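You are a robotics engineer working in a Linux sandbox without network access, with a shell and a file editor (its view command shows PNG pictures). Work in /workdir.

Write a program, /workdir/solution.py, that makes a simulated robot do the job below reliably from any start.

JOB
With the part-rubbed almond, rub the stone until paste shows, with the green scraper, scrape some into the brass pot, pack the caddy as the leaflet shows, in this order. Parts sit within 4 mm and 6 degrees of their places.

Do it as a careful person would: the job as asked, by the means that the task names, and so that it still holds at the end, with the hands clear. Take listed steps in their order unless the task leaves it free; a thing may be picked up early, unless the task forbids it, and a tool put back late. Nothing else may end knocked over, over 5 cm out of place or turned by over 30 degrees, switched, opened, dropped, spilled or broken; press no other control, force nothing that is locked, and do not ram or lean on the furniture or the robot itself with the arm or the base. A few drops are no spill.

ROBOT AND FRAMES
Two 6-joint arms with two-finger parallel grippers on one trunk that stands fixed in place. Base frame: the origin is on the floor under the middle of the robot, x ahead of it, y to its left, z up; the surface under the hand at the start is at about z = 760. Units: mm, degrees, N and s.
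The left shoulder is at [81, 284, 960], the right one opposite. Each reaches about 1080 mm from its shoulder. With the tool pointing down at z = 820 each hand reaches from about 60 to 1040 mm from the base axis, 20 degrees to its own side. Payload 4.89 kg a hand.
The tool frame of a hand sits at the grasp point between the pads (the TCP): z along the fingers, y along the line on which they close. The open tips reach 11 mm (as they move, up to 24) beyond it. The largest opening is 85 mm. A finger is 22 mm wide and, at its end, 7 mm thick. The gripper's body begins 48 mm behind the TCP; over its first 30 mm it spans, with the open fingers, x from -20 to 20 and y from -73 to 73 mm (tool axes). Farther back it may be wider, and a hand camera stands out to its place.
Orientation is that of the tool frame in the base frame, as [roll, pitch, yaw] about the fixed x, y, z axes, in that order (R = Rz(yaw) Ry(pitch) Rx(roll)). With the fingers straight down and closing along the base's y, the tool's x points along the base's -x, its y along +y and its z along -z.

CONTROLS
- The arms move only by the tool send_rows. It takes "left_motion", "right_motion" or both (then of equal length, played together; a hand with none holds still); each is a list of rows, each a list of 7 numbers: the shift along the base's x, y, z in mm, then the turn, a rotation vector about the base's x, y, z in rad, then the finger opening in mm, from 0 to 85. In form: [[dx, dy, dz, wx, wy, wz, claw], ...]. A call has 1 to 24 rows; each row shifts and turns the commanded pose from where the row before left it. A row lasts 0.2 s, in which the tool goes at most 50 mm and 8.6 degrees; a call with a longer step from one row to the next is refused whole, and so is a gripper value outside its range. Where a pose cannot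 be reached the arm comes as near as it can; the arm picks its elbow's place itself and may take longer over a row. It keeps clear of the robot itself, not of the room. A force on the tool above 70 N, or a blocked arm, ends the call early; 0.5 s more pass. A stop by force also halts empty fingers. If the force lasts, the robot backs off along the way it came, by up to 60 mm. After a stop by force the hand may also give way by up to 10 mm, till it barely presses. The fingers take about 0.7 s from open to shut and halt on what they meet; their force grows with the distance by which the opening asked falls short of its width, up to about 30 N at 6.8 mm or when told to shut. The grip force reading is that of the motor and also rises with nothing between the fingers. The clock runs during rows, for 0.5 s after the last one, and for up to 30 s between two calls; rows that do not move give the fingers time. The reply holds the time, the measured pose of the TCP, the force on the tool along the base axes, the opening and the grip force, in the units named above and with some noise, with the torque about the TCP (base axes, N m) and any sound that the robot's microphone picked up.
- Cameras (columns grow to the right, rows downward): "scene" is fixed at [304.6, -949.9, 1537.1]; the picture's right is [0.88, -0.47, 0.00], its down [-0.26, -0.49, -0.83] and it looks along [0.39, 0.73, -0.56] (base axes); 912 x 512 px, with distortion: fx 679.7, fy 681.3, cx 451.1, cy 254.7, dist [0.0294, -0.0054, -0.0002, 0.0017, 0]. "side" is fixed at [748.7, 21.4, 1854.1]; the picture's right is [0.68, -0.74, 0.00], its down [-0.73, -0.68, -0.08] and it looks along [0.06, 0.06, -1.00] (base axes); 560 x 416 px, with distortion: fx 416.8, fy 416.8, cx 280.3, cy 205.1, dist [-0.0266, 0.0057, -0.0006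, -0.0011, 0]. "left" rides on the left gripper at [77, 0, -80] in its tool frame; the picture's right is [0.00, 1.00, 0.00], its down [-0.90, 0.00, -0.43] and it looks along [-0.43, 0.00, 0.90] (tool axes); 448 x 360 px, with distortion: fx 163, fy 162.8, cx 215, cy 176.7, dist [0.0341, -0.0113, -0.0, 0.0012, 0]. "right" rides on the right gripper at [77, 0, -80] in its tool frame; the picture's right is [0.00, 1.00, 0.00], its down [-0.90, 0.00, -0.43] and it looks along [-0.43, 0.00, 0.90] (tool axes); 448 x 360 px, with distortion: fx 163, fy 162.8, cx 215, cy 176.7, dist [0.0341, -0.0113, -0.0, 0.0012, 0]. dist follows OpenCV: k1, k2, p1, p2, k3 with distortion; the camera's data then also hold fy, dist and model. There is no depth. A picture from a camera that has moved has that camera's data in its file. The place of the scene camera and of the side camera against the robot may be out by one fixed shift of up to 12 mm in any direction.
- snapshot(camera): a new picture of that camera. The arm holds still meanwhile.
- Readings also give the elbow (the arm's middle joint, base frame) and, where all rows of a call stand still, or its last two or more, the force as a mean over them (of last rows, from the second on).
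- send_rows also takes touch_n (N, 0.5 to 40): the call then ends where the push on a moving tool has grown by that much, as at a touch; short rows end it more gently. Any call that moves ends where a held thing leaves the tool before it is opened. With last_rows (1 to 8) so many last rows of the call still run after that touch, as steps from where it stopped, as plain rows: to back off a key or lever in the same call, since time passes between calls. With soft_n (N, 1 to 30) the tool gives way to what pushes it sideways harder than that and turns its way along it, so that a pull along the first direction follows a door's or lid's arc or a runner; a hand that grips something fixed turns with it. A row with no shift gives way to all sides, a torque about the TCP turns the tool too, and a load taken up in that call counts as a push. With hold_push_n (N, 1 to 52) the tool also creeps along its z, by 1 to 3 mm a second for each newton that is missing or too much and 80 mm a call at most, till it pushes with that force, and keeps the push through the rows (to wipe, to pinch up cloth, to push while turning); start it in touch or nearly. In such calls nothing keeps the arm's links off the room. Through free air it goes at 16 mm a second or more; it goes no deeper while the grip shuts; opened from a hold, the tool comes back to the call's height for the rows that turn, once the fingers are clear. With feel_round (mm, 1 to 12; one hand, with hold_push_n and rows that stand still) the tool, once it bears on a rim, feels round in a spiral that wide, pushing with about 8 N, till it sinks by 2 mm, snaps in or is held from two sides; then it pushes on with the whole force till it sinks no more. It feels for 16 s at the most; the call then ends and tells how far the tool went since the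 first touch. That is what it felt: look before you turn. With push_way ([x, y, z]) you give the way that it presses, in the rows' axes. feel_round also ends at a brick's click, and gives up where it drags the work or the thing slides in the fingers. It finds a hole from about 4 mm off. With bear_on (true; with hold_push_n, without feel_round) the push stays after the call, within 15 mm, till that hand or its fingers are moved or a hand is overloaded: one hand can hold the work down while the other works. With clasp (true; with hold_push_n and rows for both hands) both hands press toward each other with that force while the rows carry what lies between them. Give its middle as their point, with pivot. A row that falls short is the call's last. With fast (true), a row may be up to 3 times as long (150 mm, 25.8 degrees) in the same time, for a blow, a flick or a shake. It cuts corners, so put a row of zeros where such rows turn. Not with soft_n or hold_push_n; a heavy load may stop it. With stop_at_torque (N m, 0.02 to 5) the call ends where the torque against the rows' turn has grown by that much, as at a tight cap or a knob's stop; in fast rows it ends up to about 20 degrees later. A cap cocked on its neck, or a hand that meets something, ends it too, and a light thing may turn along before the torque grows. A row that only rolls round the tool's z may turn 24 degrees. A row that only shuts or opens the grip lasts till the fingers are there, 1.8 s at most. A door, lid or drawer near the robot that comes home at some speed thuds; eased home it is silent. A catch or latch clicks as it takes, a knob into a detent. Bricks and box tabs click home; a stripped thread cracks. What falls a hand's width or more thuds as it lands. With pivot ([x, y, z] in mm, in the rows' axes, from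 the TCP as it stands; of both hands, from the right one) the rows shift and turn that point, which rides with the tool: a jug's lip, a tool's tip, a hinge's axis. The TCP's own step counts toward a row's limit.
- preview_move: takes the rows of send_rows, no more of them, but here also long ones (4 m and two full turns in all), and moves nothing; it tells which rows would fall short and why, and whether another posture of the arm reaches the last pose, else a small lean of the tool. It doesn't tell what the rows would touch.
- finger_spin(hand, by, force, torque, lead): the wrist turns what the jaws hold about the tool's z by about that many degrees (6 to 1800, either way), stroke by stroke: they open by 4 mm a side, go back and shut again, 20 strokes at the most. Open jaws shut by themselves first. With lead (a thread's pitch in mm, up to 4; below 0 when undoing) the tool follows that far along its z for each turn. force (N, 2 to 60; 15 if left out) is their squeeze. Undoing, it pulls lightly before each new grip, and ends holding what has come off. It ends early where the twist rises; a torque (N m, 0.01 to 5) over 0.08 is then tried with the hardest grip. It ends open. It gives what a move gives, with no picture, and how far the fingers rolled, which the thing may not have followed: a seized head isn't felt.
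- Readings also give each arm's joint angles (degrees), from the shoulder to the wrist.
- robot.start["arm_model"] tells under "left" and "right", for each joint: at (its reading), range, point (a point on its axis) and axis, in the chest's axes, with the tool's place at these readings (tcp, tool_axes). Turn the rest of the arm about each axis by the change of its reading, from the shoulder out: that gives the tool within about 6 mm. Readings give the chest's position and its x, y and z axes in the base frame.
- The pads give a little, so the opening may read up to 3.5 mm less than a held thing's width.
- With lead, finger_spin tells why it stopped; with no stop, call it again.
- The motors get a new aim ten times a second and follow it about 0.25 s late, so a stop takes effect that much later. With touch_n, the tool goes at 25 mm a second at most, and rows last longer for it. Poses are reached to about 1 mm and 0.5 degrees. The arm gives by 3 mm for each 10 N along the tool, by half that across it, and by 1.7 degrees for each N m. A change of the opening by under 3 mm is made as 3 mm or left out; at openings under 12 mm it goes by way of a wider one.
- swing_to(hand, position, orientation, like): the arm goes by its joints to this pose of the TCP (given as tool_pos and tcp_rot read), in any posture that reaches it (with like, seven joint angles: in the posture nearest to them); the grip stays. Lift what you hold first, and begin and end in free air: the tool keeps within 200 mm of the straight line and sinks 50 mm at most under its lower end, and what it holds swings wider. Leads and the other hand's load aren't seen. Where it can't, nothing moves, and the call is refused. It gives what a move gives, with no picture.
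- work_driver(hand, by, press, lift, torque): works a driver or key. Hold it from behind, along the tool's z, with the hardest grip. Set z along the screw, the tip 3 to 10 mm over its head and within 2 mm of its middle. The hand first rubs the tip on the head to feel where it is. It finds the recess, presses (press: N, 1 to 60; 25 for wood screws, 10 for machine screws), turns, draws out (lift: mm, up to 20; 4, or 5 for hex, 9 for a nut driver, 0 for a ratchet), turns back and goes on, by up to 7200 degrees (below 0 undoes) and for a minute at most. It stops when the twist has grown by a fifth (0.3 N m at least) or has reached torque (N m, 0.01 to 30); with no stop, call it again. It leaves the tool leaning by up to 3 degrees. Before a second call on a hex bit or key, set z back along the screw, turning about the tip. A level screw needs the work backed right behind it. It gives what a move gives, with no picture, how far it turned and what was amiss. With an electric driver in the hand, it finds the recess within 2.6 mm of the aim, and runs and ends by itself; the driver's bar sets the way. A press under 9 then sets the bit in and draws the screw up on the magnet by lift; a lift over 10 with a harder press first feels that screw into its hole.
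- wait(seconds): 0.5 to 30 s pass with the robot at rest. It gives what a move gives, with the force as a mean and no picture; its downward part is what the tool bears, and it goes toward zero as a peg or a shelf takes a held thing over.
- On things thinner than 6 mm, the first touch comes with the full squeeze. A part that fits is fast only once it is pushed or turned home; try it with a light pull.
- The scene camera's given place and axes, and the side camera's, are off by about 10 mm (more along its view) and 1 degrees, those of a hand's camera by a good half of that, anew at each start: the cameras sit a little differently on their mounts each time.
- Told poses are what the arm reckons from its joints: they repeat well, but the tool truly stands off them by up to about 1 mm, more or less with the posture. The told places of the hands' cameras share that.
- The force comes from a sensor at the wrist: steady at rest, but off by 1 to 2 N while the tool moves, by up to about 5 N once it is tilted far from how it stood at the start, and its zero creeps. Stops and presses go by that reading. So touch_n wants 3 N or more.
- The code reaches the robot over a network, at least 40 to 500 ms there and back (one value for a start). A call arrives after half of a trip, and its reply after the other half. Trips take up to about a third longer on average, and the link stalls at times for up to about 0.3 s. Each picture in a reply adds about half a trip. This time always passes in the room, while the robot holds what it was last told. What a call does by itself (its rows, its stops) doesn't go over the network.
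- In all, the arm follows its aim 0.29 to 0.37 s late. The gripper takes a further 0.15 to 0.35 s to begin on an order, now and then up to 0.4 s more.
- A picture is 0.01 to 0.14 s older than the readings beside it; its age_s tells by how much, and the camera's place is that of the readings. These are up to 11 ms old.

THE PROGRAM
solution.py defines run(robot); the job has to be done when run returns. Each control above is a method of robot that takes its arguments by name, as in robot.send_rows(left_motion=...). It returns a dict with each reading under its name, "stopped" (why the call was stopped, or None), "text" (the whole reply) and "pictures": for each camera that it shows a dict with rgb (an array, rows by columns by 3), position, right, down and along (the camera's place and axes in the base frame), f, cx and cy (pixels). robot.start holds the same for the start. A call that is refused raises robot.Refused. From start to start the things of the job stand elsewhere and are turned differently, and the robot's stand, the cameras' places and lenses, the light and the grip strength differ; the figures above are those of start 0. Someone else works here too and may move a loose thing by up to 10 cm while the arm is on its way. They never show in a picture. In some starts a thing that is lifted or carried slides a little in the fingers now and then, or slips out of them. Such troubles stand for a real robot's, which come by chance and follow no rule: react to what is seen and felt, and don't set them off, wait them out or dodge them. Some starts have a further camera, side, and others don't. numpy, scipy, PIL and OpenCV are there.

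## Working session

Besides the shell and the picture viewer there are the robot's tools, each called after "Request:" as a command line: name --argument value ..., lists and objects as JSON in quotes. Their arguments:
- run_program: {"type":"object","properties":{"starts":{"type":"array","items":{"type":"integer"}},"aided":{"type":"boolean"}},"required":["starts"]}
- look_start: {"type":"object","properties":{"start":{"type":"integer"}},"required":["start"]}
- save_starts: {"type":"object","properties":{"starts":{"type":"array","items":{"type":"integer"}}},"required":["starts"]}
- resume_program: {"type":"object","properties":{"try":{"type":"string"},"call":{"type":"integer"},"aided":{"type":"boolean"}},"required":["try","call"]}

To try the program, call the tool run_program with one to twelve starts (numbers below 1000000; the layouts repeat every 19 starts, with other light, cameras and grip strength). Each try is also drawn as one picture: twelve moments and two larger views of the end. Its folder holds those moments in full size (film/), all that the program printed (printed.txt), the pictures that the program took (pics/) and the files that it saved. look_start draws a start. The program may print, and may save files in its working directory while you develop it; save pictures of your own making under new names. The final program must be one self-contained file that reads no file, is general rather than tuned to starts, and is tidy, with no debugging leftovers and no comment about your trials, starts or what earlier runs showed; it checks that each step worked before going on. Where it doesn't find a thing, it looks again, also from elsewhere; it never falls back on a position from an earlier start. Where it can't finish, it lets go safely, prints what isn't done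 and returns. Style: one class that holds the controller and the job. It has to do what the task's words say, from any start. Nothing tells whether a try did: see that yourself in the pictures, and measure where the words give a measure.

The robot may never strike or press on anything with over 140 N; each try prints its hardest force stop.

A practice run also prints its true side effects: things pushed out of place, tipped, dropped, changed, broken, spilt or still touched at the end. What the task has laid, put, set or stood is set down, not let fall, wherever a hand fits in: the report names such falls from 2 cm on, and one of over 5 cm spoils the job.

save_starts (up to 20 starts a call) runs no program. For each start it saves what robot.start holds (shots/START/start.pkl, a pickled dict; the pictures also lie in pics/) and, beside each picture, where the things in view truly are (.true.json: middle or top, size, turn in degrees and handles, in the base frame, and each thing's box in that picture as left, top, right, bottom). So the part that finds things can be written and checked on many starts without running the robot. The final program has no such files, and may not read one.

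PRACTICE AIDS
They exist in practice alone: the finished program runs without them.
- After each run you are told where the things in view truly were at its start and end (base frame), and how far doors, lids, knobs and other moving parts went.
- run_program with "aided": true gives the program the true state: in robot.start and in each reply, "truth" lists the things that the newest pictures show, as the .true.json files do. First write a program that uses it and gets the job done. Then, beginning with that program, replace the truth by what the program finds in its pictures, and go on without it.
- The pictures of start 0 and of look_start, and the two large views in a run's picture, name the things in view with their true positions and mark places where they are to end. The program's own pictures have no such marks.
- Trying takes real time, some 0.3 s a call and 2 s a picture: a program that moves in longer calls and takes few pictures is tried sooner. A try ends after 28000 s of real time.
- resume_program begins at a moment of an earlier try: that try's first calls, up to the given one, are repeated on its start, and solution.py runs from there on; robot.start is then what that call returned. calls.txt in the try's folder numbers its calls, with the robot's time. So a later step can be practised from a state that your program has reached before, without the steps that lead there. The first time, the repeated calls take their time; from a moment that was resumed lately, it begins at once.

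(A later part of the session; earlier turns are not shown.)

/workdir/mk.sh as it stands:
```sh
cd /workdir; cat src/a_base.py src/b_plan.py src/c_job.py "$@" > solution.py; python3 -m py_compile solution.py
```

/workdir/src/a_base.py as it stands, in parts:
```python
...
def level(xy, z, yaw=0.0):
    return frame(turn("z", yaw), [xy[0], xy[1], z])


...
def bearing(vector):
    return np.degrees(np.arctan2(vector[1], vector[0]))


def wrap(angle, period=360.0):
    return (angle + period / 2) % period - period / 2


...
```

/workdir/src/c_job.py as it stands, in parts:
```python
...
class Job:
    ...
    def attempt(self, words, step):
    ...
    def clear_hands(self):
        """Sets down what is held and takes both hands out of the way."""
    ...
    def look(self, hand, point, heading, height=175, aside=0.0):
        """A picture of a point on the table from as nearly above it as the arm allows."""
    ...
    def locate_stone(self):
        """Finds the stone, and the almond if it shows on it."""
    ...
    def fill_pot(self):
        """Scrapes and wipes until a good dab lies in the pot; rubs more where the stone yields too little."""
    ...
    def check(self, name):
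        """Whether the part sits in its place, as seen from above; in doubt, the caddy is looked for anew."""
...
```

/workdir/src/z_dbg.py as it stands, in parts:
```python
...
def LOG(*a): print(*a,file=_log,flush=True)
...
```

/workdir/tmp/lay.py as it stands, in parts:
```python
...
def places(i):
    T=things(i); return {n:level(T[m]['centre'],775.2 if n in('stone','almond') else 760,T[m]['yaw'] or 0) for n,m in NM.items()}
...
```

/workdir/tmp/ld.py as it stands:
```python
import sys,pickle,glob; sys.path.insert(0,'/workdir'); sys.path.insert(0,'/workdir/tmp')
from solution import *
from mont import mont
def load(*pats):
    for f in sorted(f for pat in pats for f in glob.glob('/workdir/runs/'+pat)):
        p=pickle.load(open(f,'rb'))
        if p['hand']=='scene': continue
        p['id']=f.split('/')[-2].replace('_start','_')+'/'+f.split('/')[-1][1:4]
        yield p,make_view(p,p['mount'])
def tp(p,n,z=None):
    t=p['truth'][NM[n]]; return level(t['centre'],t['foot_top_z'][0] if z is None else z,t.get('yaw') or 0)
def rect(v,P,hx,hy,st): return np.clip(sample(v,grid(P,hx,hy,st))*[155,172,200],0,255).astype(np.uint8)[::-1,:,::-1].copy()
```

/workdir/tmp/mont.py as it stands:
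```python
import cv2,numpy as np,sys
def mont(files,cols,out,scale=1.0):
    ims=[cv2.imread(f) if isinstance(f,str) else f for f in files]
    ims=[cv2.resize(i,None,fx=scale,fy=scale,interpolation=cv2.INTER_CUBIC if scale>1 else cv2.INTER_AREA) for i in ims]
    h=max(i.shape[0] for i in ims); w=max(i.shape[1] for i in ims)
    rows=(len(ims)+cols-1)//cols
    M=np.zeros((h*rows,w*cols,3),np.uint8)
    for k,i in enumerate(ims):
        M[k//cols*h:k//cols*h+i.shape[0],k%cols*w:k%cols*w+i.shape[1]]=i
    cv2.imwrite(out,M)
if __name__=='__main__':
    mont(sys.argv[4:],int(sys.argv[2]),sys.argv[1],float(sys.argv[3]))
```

View /workdir/tmp/o.png

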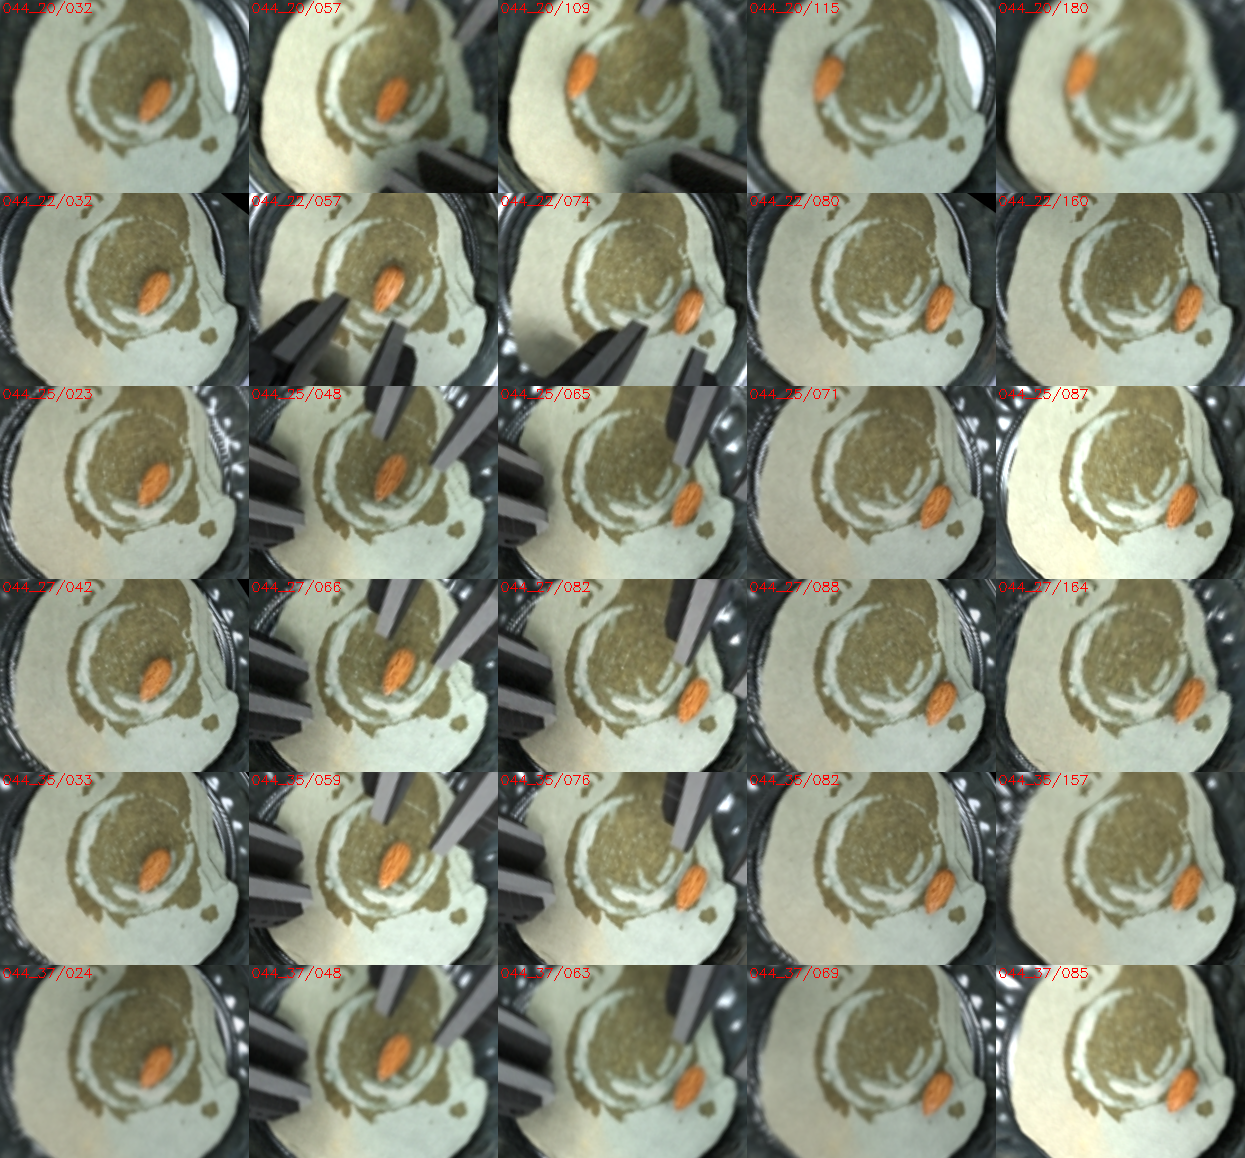

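```bash
cd /workdir && ls; ls tmp | tr '\n' ' '; for d in runs/0[0-3]*; do echo -n "$(basename $d):$(tail -1 $d/calls.txt | cut -c1-22 | tr -s ' ') | "; done | cut -c1-5000
```

```text
__pycache__
e17.py
e18.py
e19.py
e20.py
exp1.py
exp10.py
exp11.py
exp12.py
exp13.py
exp14.py
exp15.py
exp16.py
exp2.py
exp3.py
exp4.py
exp5.py
exp6.py
exp7.py
exp8.py
exp9.py
head.py
lib0.py
log.txt
mk.sh
pics
runs
shots
solution.py
src
src_old5
src_old6
start0
tmp
a.png b.png c.png c1.py c2.py c3.py cad.png cad.py cad2.py cadfit.pkl col.py geo.py l0.png lay.py ld.py log.txt m13.npy mont.py o.png o1.png o2.png t1.py t10.py t11.py t12.py t13.py t14.py t15.py t16.py t17.py t18.py t19.py t2.py t20.py t21.py t3.py t4.py t5.py t6.py t7.py t8.py t9.py tab.py vc.py vm.py 002_start0:2 2.8 s snapshot | 003_start0:33 45.9 s send_rows | 004_start17:37 82.4 s snapshot | 005_start17:28 64.0 s snapshot | 006_start17:46 92.9 s snapshot | 007_start17:46 129.5 s snapshot | 008_start17:24 70.2 s snapshot | 009_start17:19 64.0 s snapshot | 010_start17:27 82.1 s snapshot | 011_start17:63 214.8 s snapshot | 012_start17:38 88.2 s snapshot | 013_start17:28 71.7 s snapshot | 014_start17:30 72.3 s snapshot | 015_start17:34 95.7 s snapshot | 016_start17:32 69.9 s snapshot | 017_start17:62 164.3 s snapshot | 018_start17:53 106.5 s snapshot | 019_start17:32 108.2 s snapshot | 020_start17:23 89.4 s send_rows | 021_start17:36 123.5 s snapshot | 022_start17:39 127.8 s snapshot | 023_start17:54 199.8 s snapshot | 024_start17:59 167.9 s snapshot | 025_start17:81 203.8 s snapshot | 026_start17:64 177.6 s send_rows | 027_start17:87 218.2 s snapshot | 028_start17:93 225.6 s snapshot | 029_start17:92 227.6 s snapshot | 030_start17:35 60.9 s send_rows | 031_start17:60 112.2 s send_rows | 032_start10:24 33.8 s send_rows | 032_start12:85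 134.8 s send_rows | 032_start17:58 100.2 s send_rows | 032_start6:29 51.9 s send_rows | 033_start17:26 44.5 s send_rows | 034_start10:27 86.2 s snapshot | 034_start12:27 91.8 s snapshot | 034_start15:27 98.6 s snapshot | 034_start17:27 96.8 s snapshot | 035_start10:45 119.8 s send_rows | 035_start12:42 116.1 s send_rows | 035_start15:40 99.0 s send_rows | 035_start17:45 138.3 s send_rows | 036_start0:64 150.8 s snapshot | 036_start1:66 159.2 s snapshot | 036_start17:75 227.9 s snapshot | 036_start8:62 145.0 s snapshot | 037_start12:99 308.4 s snapshot | 037_start17:71 224.7 s snapshot | 038_start12:82 267.5 s snapshot | 039_start13:124 196.2 s send_rows | 
```

```bash
cd /workdir && tail -45 runs/038_start12/solution.py | cut -c1-220; echo; cut -c1-150 runs/038_start12/printed.txt | tail -12; ls runs/038_start12/pics runs/037_start12/pics runs/038_start12 | tr '\n' ' '; diff <(cat runs/037_start12/solution.py) <(cat runs/038_start12/solution.py) | cut -c1-200 | head -30
```

```text
    if pre>2: b.rows(h,[[0,0,-(pre-f)*0.28,0,0,0,op]]+[[0]*6+[op]]*2); f=b.last[h+'_wrist_force'][2]-f0
    b.grip(h,0); q,Rq=b.pose(h); g=b.last[h+'_finger_gap']
    s='T ph %.1f off %d th %d pre %.1f | gap %.1f tilt %d rise %.1f'%(ph,off,th,f,g,al(b)[2],q[2]-z); prot=-9
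    if g>5:
        b.move(h,q+[0,0,8],R0); b.move(h,q+[0,0,-4],touch_n=3,step=1.5); prot=b.pose(h)[0][2]+lowz(R0)-top
        s+=' prot %.1f gap %.1f tilt %d'%(prot,b.last[h+'_finger_gap'],al(b)[2])
    print(s)
    return prot,top,R0
def hold2(b,ang=115,yaw=-55):
    st=np.array(b.truth[S]['centre'])
    RL=pitch(down(yaw),-42)
    tip=np.array([st[0]+42*np.cos(np.radians(ang)),st[1]+42*np.sin(np.radians(ang)),775])
    off=RL@np.array([11,0,24.0])
    b.move('left',tip-off+[-30,40,90],RL,30)
    b.move('left',tip-off+[0,0,8],RL)
    b.move('left',tip-off+[0,0,-6],RL,touch_n=3,step=2)
    b.rows('left',[[0]*6+[30]]*8,hold_push_n=15,push_way=[0,0,-1],bear_on=True); b.show('left')
def run(robot):
    b=B(robot); h='right'; T=b.truth
    a,yaw,_=al(b); home=a.copy(); gap=10; yaw=(yaw+90)%180-90
    look=a+[30,-20,70]
    b.move(h,look,down(0),60)
    hold(b); b.snap(h,'before')
    R=pitch(down(yaw),-8); c=np.array([9,0,24.2]); cc=np.array([11,0,24.2])
    p=a-R@c+down(yaw)[:,0]*26
    b.move(h,p+[0,0,12],R,gap); b.rows(h,[[0]*6+[gap]]*5); b.move(h,p+[0,0,-8],R,touch_n=3,step=1.5); z0=(b.pose(h)[0]+R@cc)[2]; print('z0',z0)
    b.move(h,p+[0,0,12],R)
    for rep in range(4):
        a,yaw,t=al(b); yaw=(yaw+90)%180-90
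        if t>10 or abs(a[2]-779)>2: print('bad',a,t); break
        R=pitch(down(yaw),-8); p=a-R@c
        b.move(h,p+[0,0,12],R,gap); b.rows(h,[[0]*6+[gap]]*5); b.move(h,p+[0,0,6],R)
        f0=b.last[h+'_wrist_force'][2]
        b.move(h,p+[0,0,-5],R,touch_n=3,step=1.5); s='== g%.1f z%.1f'%(b.last[h+'_finger_gap'],(b.pose(h)[0]+R@cc)[2]-z0)
        for k in range(10):
            q,Rq=b.pose(h); tip=q+Rq@cc
            f=b.last[h+'_wrist_force'][2]-f0; dz=-np.clip(3.5-f,-3,4)*(0.3 if k==0 else 0.15); dz=max(dz,z0+1.5-tip[2])
            if k==0: b.rows(h,[[0,0,dz,0,0,0,gap]]); dz=0
            b.rows(h,[[*(down(yaw)[:2,1]*d),dz if i==0 else 0,0,0,0,gap] for i,d in enumerate([18,-18,-18,18]*6)])
            q,Rq=b.pose(h); rel=down(yaw).T@(al(b)[0]-q-Rq@c); F=np.array(b.last[h+'_wrist_force'])
            s+=' | %.0f,%.0f z%.1f F%.1f/%.1f g%.1f/%.1f'%(rel[0],rel[1],(q+Rq@cc)[2]-z0,np.hypot(*F[:2]),F[2]-f0,b.last[h+'_finger_gap'],b.last[h+'_gripper_force'])
            if np.abs(rel[:2]).max()>7: break
        b.snap(h,'in'); b.grip(h,20)
        b.move(h,b.pose(h)[0]+[0,0,14]); print(s,'lifted',al(b))
        b.move(h,look,down(0),60); b.snap(h,'after')

 12.7 [816.2, -154.7, 798.8] [179.8, 45.0, 80.2] F [-0.5, 0.6, 2.2] T [-0.01, -0.1, 0.07] gap 29.6 0.1
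 15.2 [817.1, -154.7, 798.4] [179.9, 45.7, 79.8] F [-3.7, 1.8, 15.4] T [-0.07, 0.11, -0.03] gap 30.0 2.0
z0 775.3046086258933
== g9.6 z1.8 | -2,-0 z1.8 F1.4/1.7 g9.6/0.2 | -2,-0 z1.5 F1.5/0.9 g10.0/1.7 | -2,-0 z1.3 F1.7/0.9 g10.0/1.5 | -3,-0 z1.5 F0.9/1.2 g9.6/0.8 | -4,-1 z1.
== g10.4 z1.1 | 1,0 z1.5 F0.8/0.6 g10.4/0.3 | 2,0 z1.4 F1.0/0.4 g10.4/0.7 | 1,-0 z1.5 F1.2/0.3 g10.4/0.8 | 3,-0 z1.9 F0.2/0.2 g10.4/0.2 | 1,-0 z1.4 F1
== g10.0 z2.1 | -1,0 z1.2 F2.6/1.8 g10.4/2.3 | -2,0 z1.6 F2.2/0.7 g10.0/1.1 | -4,-0 z1.4 F1.6/0.5 g10.0/0.3 | -7,-0 z1.3 F0.7/-0.8 g9.6/0.1 | -25,-2 z
== g10.4 z1.5 | 0,-0 z1.5 F1.7/1.4 g10.4/0.8 | -0,0 z1.0 F1.7/1.6 g10.8/2.3 | 0,-0 z1.5 F2.1/0.7 g10.0/0.1 | 0,-0 z1.6 F1.0/1.1 g10.0/0.4 | 0,0 z1.7 F
runs/037_start12/pics: 000_left.json 000_left.png 000_right.json 000_right.png 000_scene.json 000_scene.png 000_side.json 000_side.png 002_right.json 002_right.png 131_right.json 131_right.png 133_right.json 133_right.png  runs/038_start12: calls.txt film film.png pics printed.txt solution.py v001_before.pkl v002_in.pkl v003_after.pkl v004_in.pkl v005_after.pkl v006_in.pkl v007_after.pkl v008_in.pkl v009_after.pkl  runs/038_start12/pics: 000_left.json 000_left.png 000_right.json 000_right.png 000_scene.json 000_scene.png 000_side.json 000_side.png 008_right.json 008_right.png 035_right.json 035_right.png 040_right.json 040_right.png 064_right.json 064_right.png 068_right.json 068_right.png 083_right.json 083_right.png 087_right.json 087_right.png 108_right.json 108_right.png 112_right.json 112_right.png 101,105c101,109
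<     a,yaw,_=al(b); home=a.copy(); gap={789:9,806:10}[int(a[0])]
<     look=a+[20,-20,90]
<     b.move(h,look,down(0),60); b.snap(h,'before')
<     hold(b); b.grip(h,gap); b.rows(h,[[0]*6+[gap]]*5)
<     for pi,ro,cx in [(0,0,0),(6,0,2),(0,6,0),(6,6,2),(10,0,3),(10,0,10),(0,10,0),(15,0,10),(20,0,11),(0,0,0)]:
---
>     a,yaw,_=al(b); home=a.copy(); gap=10; yaw=(yaw+90)%180-90
>     look=a+[30,-20,70]
>     b.move(h,look,down(0),60)
>     hold(b); b.snap(h,'before')
>     R=pitch(down(yaw),-8); c=np.array([9,0,24.2]); cc=np.array([11,0,24.2])
>     p=a-R@c+down(yaw)[:,0]*26
>     b.move(h,p+[0,0,12],R,gap); b.rows(h,[[0]*6+[gap]]*5); b.move(h,p+[0,0,-8],R,touch_n=3,step=1.5); z0=(b.pose(h)[0]+R@cc)[2]; print('z0',z0)
>     b.move(h,p+[0,0,12],R)
>     for rep in range(4):
107,110c111,113
<         if t>10 or a[2]<777: print('bad',a,t); break
<         R=roll(pitch(down(yaw),-pi),ro); c=np.array([cx,0,24.2])
<         p=np.array([a[0],a[1],779])-R@c
<         b.move(h,p+[0,0,10],R); b.move(h,p+[0,0,6],R)
---
>         if t>10 or abs(a[2]-779)>2: print('bad',a,t); break
>         R=pitch(down(yaw),-8); p=a-R@c
>         b.move(h,p+[0,0,12],R,gap); b.rows(h,[[0]*6+[gap]]*5); b.move(h,p+[0,0,6],R)
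112,119c115,118
<         b.move(h,p+[0,0,-5],R,touch_n=3,step=1.5); s='== %d %d %d g%.1f z%.1f'%(pi,ro,cx,b.last[h+'_finger_gap'],(b.pose(h)[0]+R@c)[2])
<         for k in range(4):
<             f=b.last[h+'_wrist_force'][2]-f0; dz=-np.clip(3.5-f,-3,4)*(0.3 if k==0 else 0.15)
<             q,Rq=b.pose(h); tip=q+Rq@c
```

```bash
cd /workdir && cat > src/z_plan.py <<'E'
def series(ns):
    def f(job,spy):
        global LEAST_DAB,GOOD_DAB
        LEAST_DAB,GOOD_DAB=0,-1
        for n in ns:
            job.rubs_left=n; job.attempt('rub',job.rub); job.locate_stone()
            h='right'; job.look(h,job.places['stone'][:3,3],0,150); LOG('RUBBED',n,spy.n)
        job.fill_pot(); job.locate_stone(); job.clear_hands()
    return f
PLAN={17:series([0]),12:series([2]),6:series([20,20,40,40]),18:series([30])}; LIMIT=600
E
sh mk.sh src/z_dbg.py src/z_plan.py
```

```text
(no output)
```

Request:
run_program --starts '[17,12,25,37]' --aided true

```text
start 17: the program ran to its end; ended at 237 s after 100 calls; force stops 0; side effects: none; picture: runs/045_start17/film.png
truly, at the start (base frame, mm): part-rubbed almond middle [789.0, -202.0, 779.0], turned 149.0 degrees; rubbing stone middle [791.0, -188.0, 769.0], turned -89.0 degrees; green scraper middle [529.0, -42.0, 767.0], turned 14.0 degrees; brass pot middle [690.0, -403.0, 773.0], turned -92.0 degrees; teak caddy middle [582.0, -246.0, 769.0], turned -97.0 degrees; face-pack spatula middle [504.0, -569.0, 764.0], turned -110.0 degrees; sandalwood stick middle [592.0, 52.0, 768.0], turned 8.0 degrees; turmeric root middle [601.0, 101.0, 767.0], turned -5.0 degrees; nutmeg middle [579.0, 169.0, 769.0], turned -4.0 degrees; pot lid middle [584.0, -474.0, 773.0], turned -89.0 degrees; almond middle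 [713.0, 121.0, 764.0], turned 26.0 degrees; small steel bowl middle [720.0, -497.0, 775.0], turned -94.0 degrees; almond middle [737.0, 36.0, 768.0], turned 101.0 degrees; almond middle [699.0, -26.0, 764.0], turned -54.0 degrees; wide steel bowl middle [753.0, 32.0, 776.0], turned -94.0 degrees; almond middle [757.0, 47.0, 768.0], turned 76.0 degrees
truly, at the end (base frame, mm): part-rubbed almond middle [779.0, -222.0, 779.0], turned 146.0 degrees; rubbing stone middle [792.0, -188.0, 769.0], turned -89.0 degrees; green scraper middle [529.0, -41.0, 767.0], turned 14.0 degrees; brass pot middle [690.0, -403.0, 773.0], turned -92.0 degrees; teak caddy middle [582.0, -246.0, 769.0], turned -97.0 degrees; face-pack spatula middle [504.0, -569.0, 764.0], turned -110.0 degrees; sandalwood stick middle [592.0, 52.0, 768.0], turned 8.0 degrees; turmeric root middle [601.0, 101.0, 767.0], turned -5.0 degrees; nutmeg middle [579.0, 169.0, 769.0], turned -4.0 degrees; pot lid middle [584.0, -474.0, 773.0], turned -89.0 degrees; small steel bowl middle [720.0, -497.0, 775.0], turned -94.0 degrees; teaspoon middle [722.0, -628.0, 767.0], turned -8.0 degrees; right table drawer middle [548.0, -547.0, 645.0], slid to 0.0 (shut 0.0, open 300.0); lid middle [761.0, -715.0, 800.0], turned -94.0 degrees; little glass jar middle [761.0, -715.0, 781.0], turned -94.0 degrees; sponge middle [711.0, -872.0, 776.0]
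truly, parts that move: right table drawer slides from 0 (shut) to 300 (open) mm: 0 at the start, 0 to 0 on the way, 0 at the end; left table drawer slides from 0 (shut) to 300 (open) mm: 0 at the start, 0 to 0 on the way, 0 at the end

start 12: the program ran to its end; ended at 230 s after 102 calls; force stops 0; side effects: none; picture: runs/045_start12/film.png
truly, at the start (base frame, mm): part-rubbed almond middle [806.0, -218.0, 779.0], turned 145.0 degrees; rubbing stone middle [809.0, -204.0, 769.0], turned -93.0 degrees; green scraper middle [518.0, 16.0, 767.0], turned 95.0 degrees; brass pot middle [716.0, -367.0, 773.0], turned -85.0 degrees; teak caddy middle [561.0, -224.0, 769.0], turned -99.0 degrees; face-pack spatula middle [527.0, -519.0, 764.0], turned 95.0 degrees; sandalwood stick middle [608.0, 44.0, 768.0], turned 6.0 degrees; turmeric root middle [605.0, 128.0, 767.0], turned -15.0 degrees; nutmeg middle [582.0, 177.0, 769.0], turned 13.0 degrees; pot lid middle [620.0, -447.0, 773.0], turned -91.0 degrees; almond middle [700.0, 4.0, 764.0], turned -52.0 degrees; almond middle [737.0, 67.0, 768.0], turned 103.0 degrees; almond middle [711.0, 151.0, 764.0], turned 28.0 degrees; small steel bowl middle [735.0, -466.0, 775.0], turned -92.0 degrees; wide steel bowl middle [753.0, 63.0, 776.0], turned -92.0 degrees; almond middle [752.0, 49.0, 768.0], turned -72.0 degrees
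truly, at the end (base frame, mm): part-rubbed almond middle [794.0, -237.0, 779.0], turned 147.0 degrees; rubbing stone middle [810.0, -204.0, 769.0], turned -93.0 degrees; green scraper middle [517.0, 16.0, 767.0], turned 96.0 degrees; brass pot middle [719.0, -368.0, 773.0], turned -84.0 degrees; teak caddy middle [561.0, -224.0, 769.0], turned -99.0 degrees; face-pack spatula middle [527.0, -519.0, 764.0], turned 95.0 degrees; sandalwood stick middle [608.0, 44.0, 768.0], turned 6.0 degrees; turmeric root middle [605.0, 128.0, 767.0], turned -15.0 degrees; nutmeg middle [582.0, 177.0, 769.0], turned 13.0 degrees; pot lid middle [620.0, -447.0, 773.0], turned -91.0 degrees; small steel bowl middle [735.0, -466.0, 775.0], turned -92.0 degrees; teaspoon middle [741.0, -597.0, 767.0], turned -6.0 degrees; lid middle [784.0, -683.0, 800.0], turned -92.0 degrees; little glass jar middle [784.0, -683.0, 781.0], turned -92.0 degrees; sponge middle [738.0, -842.0, 776.0]; hand mirror middle [758.0, 388.0, 766.0], turned -84.0 degrees

start 25: the program ran to its end; ended at 1679 s after 611 calls; force stops 0; side effects: none; picture: runs/045_start25/film.png
truly, at the start (base frame, mm): part-rubbed almond middle [886.0, -241.0, 779.0], turned 152.0 degrees; rubbing stone middle [887.0, -227.0, 769.0], turned -86.0 degrees; green scraper middle [631.0, -20.0, 767.0], turned -6.0 degrees; brass pot middle [791.0, -370.0, 773.0], turned -94.0 degrees; teak caddy middle [604.0, -221.0, 769.0], turned -60.0 degrees; face-pack spatula middle [614.0, -547.0, 764.0], turned 13.0 degrees; sandalwood stick middle [644.0, 42.0, 768.0], turned -158.0 degrees; turmeric root middle [692.0, 118.0, 767.0], turned -23.0 degrees; nutmeg middle [660.0, 177.0, 769.0], turned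 -11.0 degrees; pot lid middle [628.0, -462.0, 773.0], turned -88.0 degrees; small steel bowl middle [795.0, -486.0, 775.0], turned -94.0 degrees; almond middle [775.0, -14.0, 764.0], turned -54.0 degrees; almond middle [790.0, 132.0, 764.0], turned 26.0 degrees; almond middle [814.0, 48.0, 768.0], turned 101.0 degrees; wide steel bowl middle [829.0, 43.0, 776.0], turned -94.0 degrees; almond middle [829.0, 29.0, 768.0], turned -74.0 degrees
truly, at the end (base frame, mm): part-rubbed almond middle [882.0, -260.0, 779.0], turned 175.0 degrees; rubbing stone middle [891.0, -227.0, 769.0], turned -85.0 degrees; green scraper middle [631.0, -20.0, 767.0], turned -7.0 degrees; brass pot middle [793.0, -370.0, 773.0], turned -94.0 degrees; teak caddy middle [604.0, -221.0, 769.0], turned -60.0 degrees; face-pack spatula middle [614.0, -547.0, 764.0], turned 13.0 degrees; sandalwood stick middle [644.0, 42.0, 768.0], turned -158.0 degrees; turmeric root middle [692.0, 118.0, 767.0], turned -23.0 degrees; nutmeg middle [660.0, 177.0, 769.0], turned -11.0 degrees; pot lid middle [570.0, -469.0, 773.0], turned -91.0 degrees; right table drawer middle [623.0, -534.0, 645.0], slid to 0.0 (shut 0.0, open 300.0); small steel bowl middle [795.0, -486.0, 775.0], turned -94.0 degrees; teaspoon middle [796.0, -616.0, 767.0], turned -8.0 degrees; lid middle [836.0, -704.0, 800.0], turned -94.0 degrees; little glass jar middle [836.0, -704.0, 781.0], turned -94.0 degrees
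truly, parts that move: right table drawer slides from 0 (shut) to 300 (open) mm: 0 at the start, 0 to 0 on the way, 0 at the end
Trying to rub: the fingertips stand on top of the almond

start 37: the program ran to its end; ended at 520 s after 207 calls; force stops 0; side effects: none; picture: runs/045_start37/film.png
truly, at the start (base frame, mm): part-rubbed almond middle [904.0, -156.0, 779.0], turned 144.0 degrees; rubbing stone middle [908.0, -142.0, 769.0], turned -94.0 degrees; green scraper middle [713.0, 49.0, 767.0], turned 1.0 degrees; brass pot middle [877.0, -282.0, 773.0], turned -103.0 degrees; teak caddy middle [720.0, -129.0, 769.0], turned -87.0 degrees; face-pack spatula middle [720.0, -485.0, 764.0], turned -96.0 degrees; sandalwood stick middle [734.0, 109.0, 768.0], turned 149.0 degrees; turmeric root middle [728.0, 169.0, 767.0], turned -7.0 degrees; nutmeg middle [735.0, 241.0, 769.0], turned -13.0 degrees; pot lid middle [724.0, -364.0, 773.0], turned -100.0 degrees; almond middle [826.0, 212.0, 764.0], turned 31.0 degrees; almond middle [823.0, 65.0, 764.0], turned -49.0 degrees; almond middle [857.0, 130.0, 768.0], turned 106.0 degrees; wide steel bowl middle [872.0, 127.0, 776.0], turned -89.0 degrees; almond middle [873.0, 113.0, 768.0], turned -69.0 degrees; almond middle [875.0, 143.0, 768.0], turned 81.0 degrees
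truly, at the end (base frame, mm): part-rubbed almond middle [894.0, -173.0, 779.0], turned 148.0 degrees; rubbing stone middle [909.0, -142.0, 769.0], turned -94.0 degrees; green scraper middle [713.0, 50.0, 767.0], turned 1.0 degrees; brass pot middle [878.0, -282.0, 773.0], turned -103.0 degrees; teak caddy middle [720.0, -129.0, 769.0], turned -87.0 degrees; face-pack spatula middle [720.0, -485.0, 764.0], turned -96.0 degrees; sandalwood stick middle [734.0, 109.0, 768.0], turned 149.0 degrees; turmeric root middle [728.0, 169.0, 767.0], turned -7.0 degrees; nutmeg middle [735.0, 241.0, 769.0], turned -13.0 degrees; pot lid middle [724.0, -364.0, 773.0], turned -100.0 degrees; right table drawer middle [714.0, -466.0, 645.0], slid to 0.0 (shut 0.0, open 300.0)
truly, parts that move: right table drawer slides from 0 (shut) to 300 (open) mm: 0 at the start, 0 to 0 on the way, 0 at the end
```

```bash
cd /workdir; for s in 17 12 25 37; do echo == $s; grep -E 'RUBBED|paste|FAIL' runs/045_start$s/log.txt | tr '\n' ';'; echo; done; cd tmp; python3 - <<'E'
from ld import *
ims=[]
for p,v in load('045_*/v*_f.pkl'):
    im=rect(v,tp(p,'stone',775.2),60,48,0.4); cv2.putText(im,p['id'],(2,12),0,0.45,(0,0,255)); ims.append(im)
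for s in (12,17,25,37):
    p,v=list(load(f'045_start{s}/v*locate_stone*'))[-1]
    im=rect(v,tp(p,'stone',775.2),60,48,0.4); cv2.putText(im,p['id']+' end',(2,12),0,0.45,(0,0,255)); ims.append(im)
ims.append(0*ims[0])
for s in (12,17,25,37):
    p,v=list(load(f'045_start{s}/v*_locate.pkl'))[-1]
    im=rect(v,tp(p,'pot',765),60,48,0.4); cv2.putText(im,p['id']+' pot',(2,12),0,0.45,(0,0,255)); ims.append(im)
cv2.imwrite('o.png',np.vstack([np.hstack(ims[i:i+4]) for i in range(0,16,4)]))
E
```

```text
== 17
RUBBED 0 51;   paste_on_blade False;   paste_in_pot 0.0;
== 12
RUBBED 2 52;   paste_on_blade True;   paste_on_blade False;   paste_in_pot 6.746726148605861;
== 25
RUBBED 20 103;RUBBED 20 201;  FAIL 216 the fingertips stand on top of the almond;RUBBED 40 396;RUBBED 40 542;   paste_on_blade True;   paste_on_blade True;   paste_on_blade True;   paste_in_pot 24.319123514828473;
== 37
RUBBED 30 136;   paste_on_blade True;   paste_on_blade True;   paste_on_blade True;   paste_in_pot 20.435815879801165;
```

View /workdir/tmp/o.png

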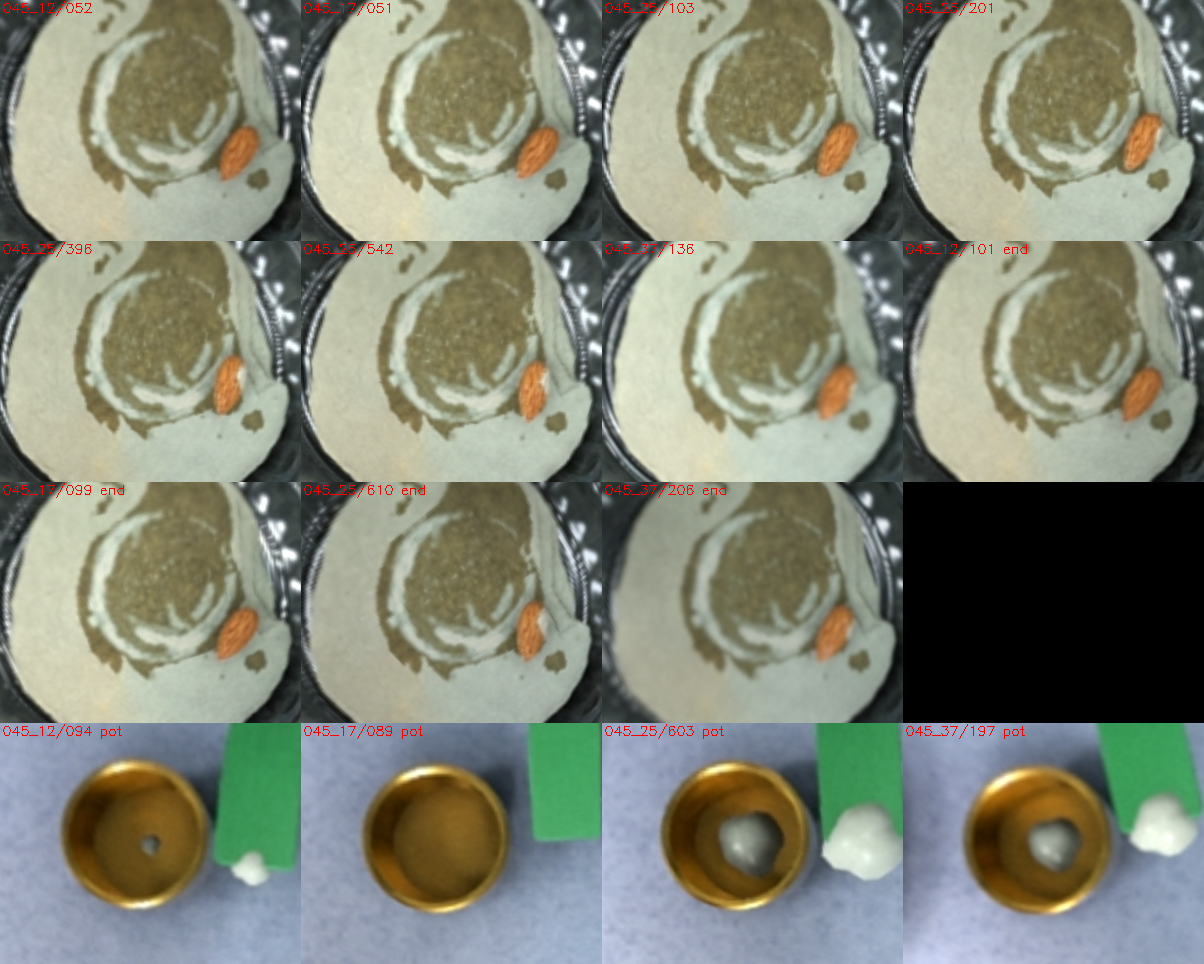

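```bash
cd /workdir/tmp && cat > jumps.py <<'E'
import pickle,glob,sys,numpy as np
for d in sorted(x for a in sys.argv[1:] for x in glob.glob(f'/workdir/runs/{a}*')):
    last={}; out=[]; touched=set(); lt=None
    for f in sorted(glob.glob(d+'/v*.pkl')):
        p=pickle.load(open(f,'rb'))
        if 'places' not in p: break
        for n,t in p['truth'].items():
            if n in('almond','lid'): continue
            c=np.array(t['centre'])
            if n in last and np.linalg.norm(c-last[n])>15 and abs(c[2]-last[n][2])<2 and n not in('rubbing stone','part-rubbed almond') and c[2]<780:
                out.append(f"{n} {last[n][:2]}->{c[:2]} at {f.split('/')[-1]} tool {lt} -> {p['tool'][:3,3].round() if p['tool'] is not None else ''}")
            last[n]=c
        if p['tool'] is not None: lt=p['tool'][:3,3].round()
    if out: print(d[14:],out)
E
python3 jumps.py 040 041 042 043 044 045; ls -d ../runs/04[0-5]* | wc -l
```

```text
041_start3 ['fluted steel plate [900. -59.]->[923. -81.] at v072_see_almond.pkl tool [891. -61. 842.] -> [917. -88. 844.]']
042_start0 ['fluted steel plate [955.  91.]->[938.  98.] at v030_locate_stone.pkl tool [903. 148. 869.] -> [905. 156. 870.]']
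042_start14 ['fluted steel plate [938. -16.]->[914.  -8.] at v032_locate_stone.pkl tool [875. -29. 871.] -> [844.  28. 869.]']
042_start16 ['fluted steel plate [939. -17.]->[914. -17.] at v031_locate_stone.pkl tool [916.  17. 911.] -> [843.  10. 871.]']
042_start2 ['fluted steel plate [864.  -1.]->[848.   4.] at v032_locate_stone.pkl tool [882.  72. 870.] -> [876.  39. 869.]']
042_start9 ['fluted steel plate [927. -27.]->[904. -26.] at v031_locate_stone.pkl tool [868. -20. 868.] -> [832.   2. 868.]']
043_start0 ['fluted steel plate [955.  91.]->[919. 102.] at v030_locate_stone.pkl tool [903. 150. 872.] -> [918. 155. 870.]', 'fluted steel plate [921. 102.]->[972.  84.] at v170_locate_stone.pkl tool [923. 156. 871.] -> [916. 130. 870.]']
043_start1 ['fluted steel plate [973.  23.]->[948.  38.] at v034_locate_stone.pkl tool [937.  31. 908.] -> [909.  47. 910.]', 'fluted steel plate [948.  38.]->[925.  25.] at v040_locate_stone.pkl tool [909.  47. 910.] -> [883.  63. 869.]', 'fluted steel plate [929.  26.]->[968.  21.] at v165_locate_stone.pkl tool [921.  22. 889.] -> [937.  31. 910.]']
043_start14 ['fluted steel plate [938. -16.]->[888. -44.] at v031_locate_stone.pkl tool [875. -27. 869.] -> [854.   5. 870.]', 'fluted steel plate [890. -52.]->[937. -18.] at v162_locate_stone.pkl tool [860.  -2. 871.] -> [924. -23. 888.]']
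043_start16 ['fluted steel plate [939. -17.]->[905. -36.] at v031_locate_stone.pkl tool [916.  17. 910.] -> [840. -13. 870.]', 'brass pot [ 832. -174.]->[ 905. -169.] at v038_see_almond.pkl tool [840. -13. 870.] -> [896. -66. 838.]']
043_start9 ['fluted steel plate [927. -27.]->[894. -36.] at v031_locate_stone.pkl tool [869. -19. 869.] -> [852.  11. 870.]', 'fluted steel plate [895. -36.]->[937. -24.] at v159_locate_stone.pkl tool [856.  10. 870.] -> [864. -24. 870.]']
044_start20 ['fluted steel plate [973.  23.]->[932.  70.] at v032_locate_stone.pkl tool [849.  75. 961.] -> [903. 141. 870.]', 'fluted steel plate [935.  69.]->[984.  10.] at v180_locate_stone.pkl tool [909. 134. 870.] -> [935.  30. 910.]']
044_start22 ['fluted steel plate [899. -59.]->[883. -57.] at v032_locate_stone.pkl tool [832. -62. 961.] -> [838.  -3. 870.]', 'green scraper [672.  77.]->[729.  70.] at v091_pick.pkl tool [721.  82. 855.] -> [680.  76. 807.]', 'fluted steel plate [883. -64.]->[908. -60.] at v160_locate_stone.pkl tool [841. -11. 870.] -> [846. -26. 869.]']
044_start27 ['fluted steel plate [938.  19.]->[884. -25.] at v034_locate_stone.pkl tool [842.  64. 960.] -> [850.  18. 871.]', 'fluted steel plate [884. -25.]->[865. -11.] at v042_locate_stone.pkl tool [821. -32. 960.] -> [829.  42. 870.]', 'fluted steel plate [867. -11.]->[935.  18.] at v164_locate_stone.pkl tool [836.  36. 870.] -> [927.  20. 888.]']
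044_start35 ['fluted steel plate [939. -16.]->[889. -57.] at v033_locate_stone.pkl tool [846. -72. 959.] -> [860. -11. 870.]', 'fluted steel plate [890. -58.]->[938. -18.] at v157_locate_stone.pkl tool [863.  -9. 870.] -> [928. -26. 888.]', 'green scraper [684. 169.]->[683. 151.] at v260_locate.pkl tool [678. 168. 806.] -> [740.  86. 855.]']
045_start25 ['pot lid [ 628. -462.]->[ 570. -469.] at v546_locate.pkl tool [ 931. -186.  870.] -> [ 671. -452.  855.]']
40
```

```bash
cd /workdir/tmp && python3 - <<'E'
from ld import *
ims=[]
for p,v in load('04[2-4]_*/v*check.pkl'):
    if p['packed']!=['pot','lid']: continue
    c=tp(p,'caddy',760); s=c@level((40,28),19)
    im=rect(v,s,24,24,0.16); cv2.putText(im,p['id']+' %d'%wrap(p['truth']['nutmeg']['yaw']-bearing(c[:,0])),(2,12),0,0.45,(0,255,255)); ims.append(np.clip(im*1.5,0,255).astype(np.uint8))
while len(ims)%4: ims.append(0*ims[0])
cv2.imwrite('o.png',np.vstack([np.hstack(ims[i:i+4]) for i in range(0,len(ims),4)]))
E
grep -A16 "pack \['nutmeg'\]" ../runs/042_start2/log.txt | cut -c1-120; python3 - <<'E'
import pickle,glob
for f in sorted(glob.glob('/workdir/runs/042_start2/v*.pkl')):
    p=pickle.load(open(f,'rb'))
    if p['packed']==['pot','lid']: print(f[-20:],p['truth']['nutmeg'])
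E
```

```text
[169 t429] pack ['nutmeg']
[169 t429] pick ['nutmeg']
  found 172 nutmeg off [0.8 0.1] yaw -1.2 foot 0.0 tilt 0 
     176 [619.9, 295.5, 788.3] [-0.5, -0.3, 0.5] 33.1 0.1 
     177 [619.9, 295.5, 788.5] [-0.4, -0.2, 0.7] 19.5 5.9 
   take True
   180 caddy off [-0.1 -1.3] yaw -0.2 foot 0.0 tilt 0
  in hand nutmeg off [ 0.5 -0.3] yaw -11.1 foot 0.3 tilt 1
     182 [594.1, -53.8, 814.3] [-0.4, -0.7, 0.0] 19.1 4.6 
     183 [594.0, -53.9, 814.4] [-0.4, -0.7, 0.0] 19.1 5.1 
     184 [593.1, -54.0, 798.8] [-0.3, -0.2, 0.8] 19.1 5.5 touch
  high 0.3
   sits True
   check True
  PACKED nutmeg off [0.5 1.8] yaw -14.0 foot 0.0 tilt 0
[189 t470] pack ['turmeric']
[189 t470] pick ['turmeric']
art2/v172_locate.pkl {'name': 'nutmeg', 'centre': [620.0, 295.0, 769.0], 'size': [26.0, 20.0, 17.0], 'yaw': -27.0, 'tilt': 0, 'foot_top_z': [760.0, 777.0]}
start2/v175_pick.pkl {'name': 'nutmeg', 'centre': [620.0, 295.0, 769.0], 'size': [26.0, 20.0, 17.0], 'yaw': -27.0, 'tilt': 0, 'foot_top_z': [760.0, 777.0]}
t2/v180_see_slot.pkl {'name': 'nutmeg', 'centre': [612.0, 2.0, 837.0], 'size': [26.0, 20.0, 17.0], 'yaw': 60.0, 'tilt': 2, 'foot_top_z': [828.0, 846.0]}
tart2/v189_check.pkl {'name': 'nutmeg', 'centre': [593.0, -54.0, 779.0], 'size': [26.0, 20.0, 17.0], 'yaw': 57.0, 'tilt': 0, 'foot_top_z': [770.0, 787.0]}
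```

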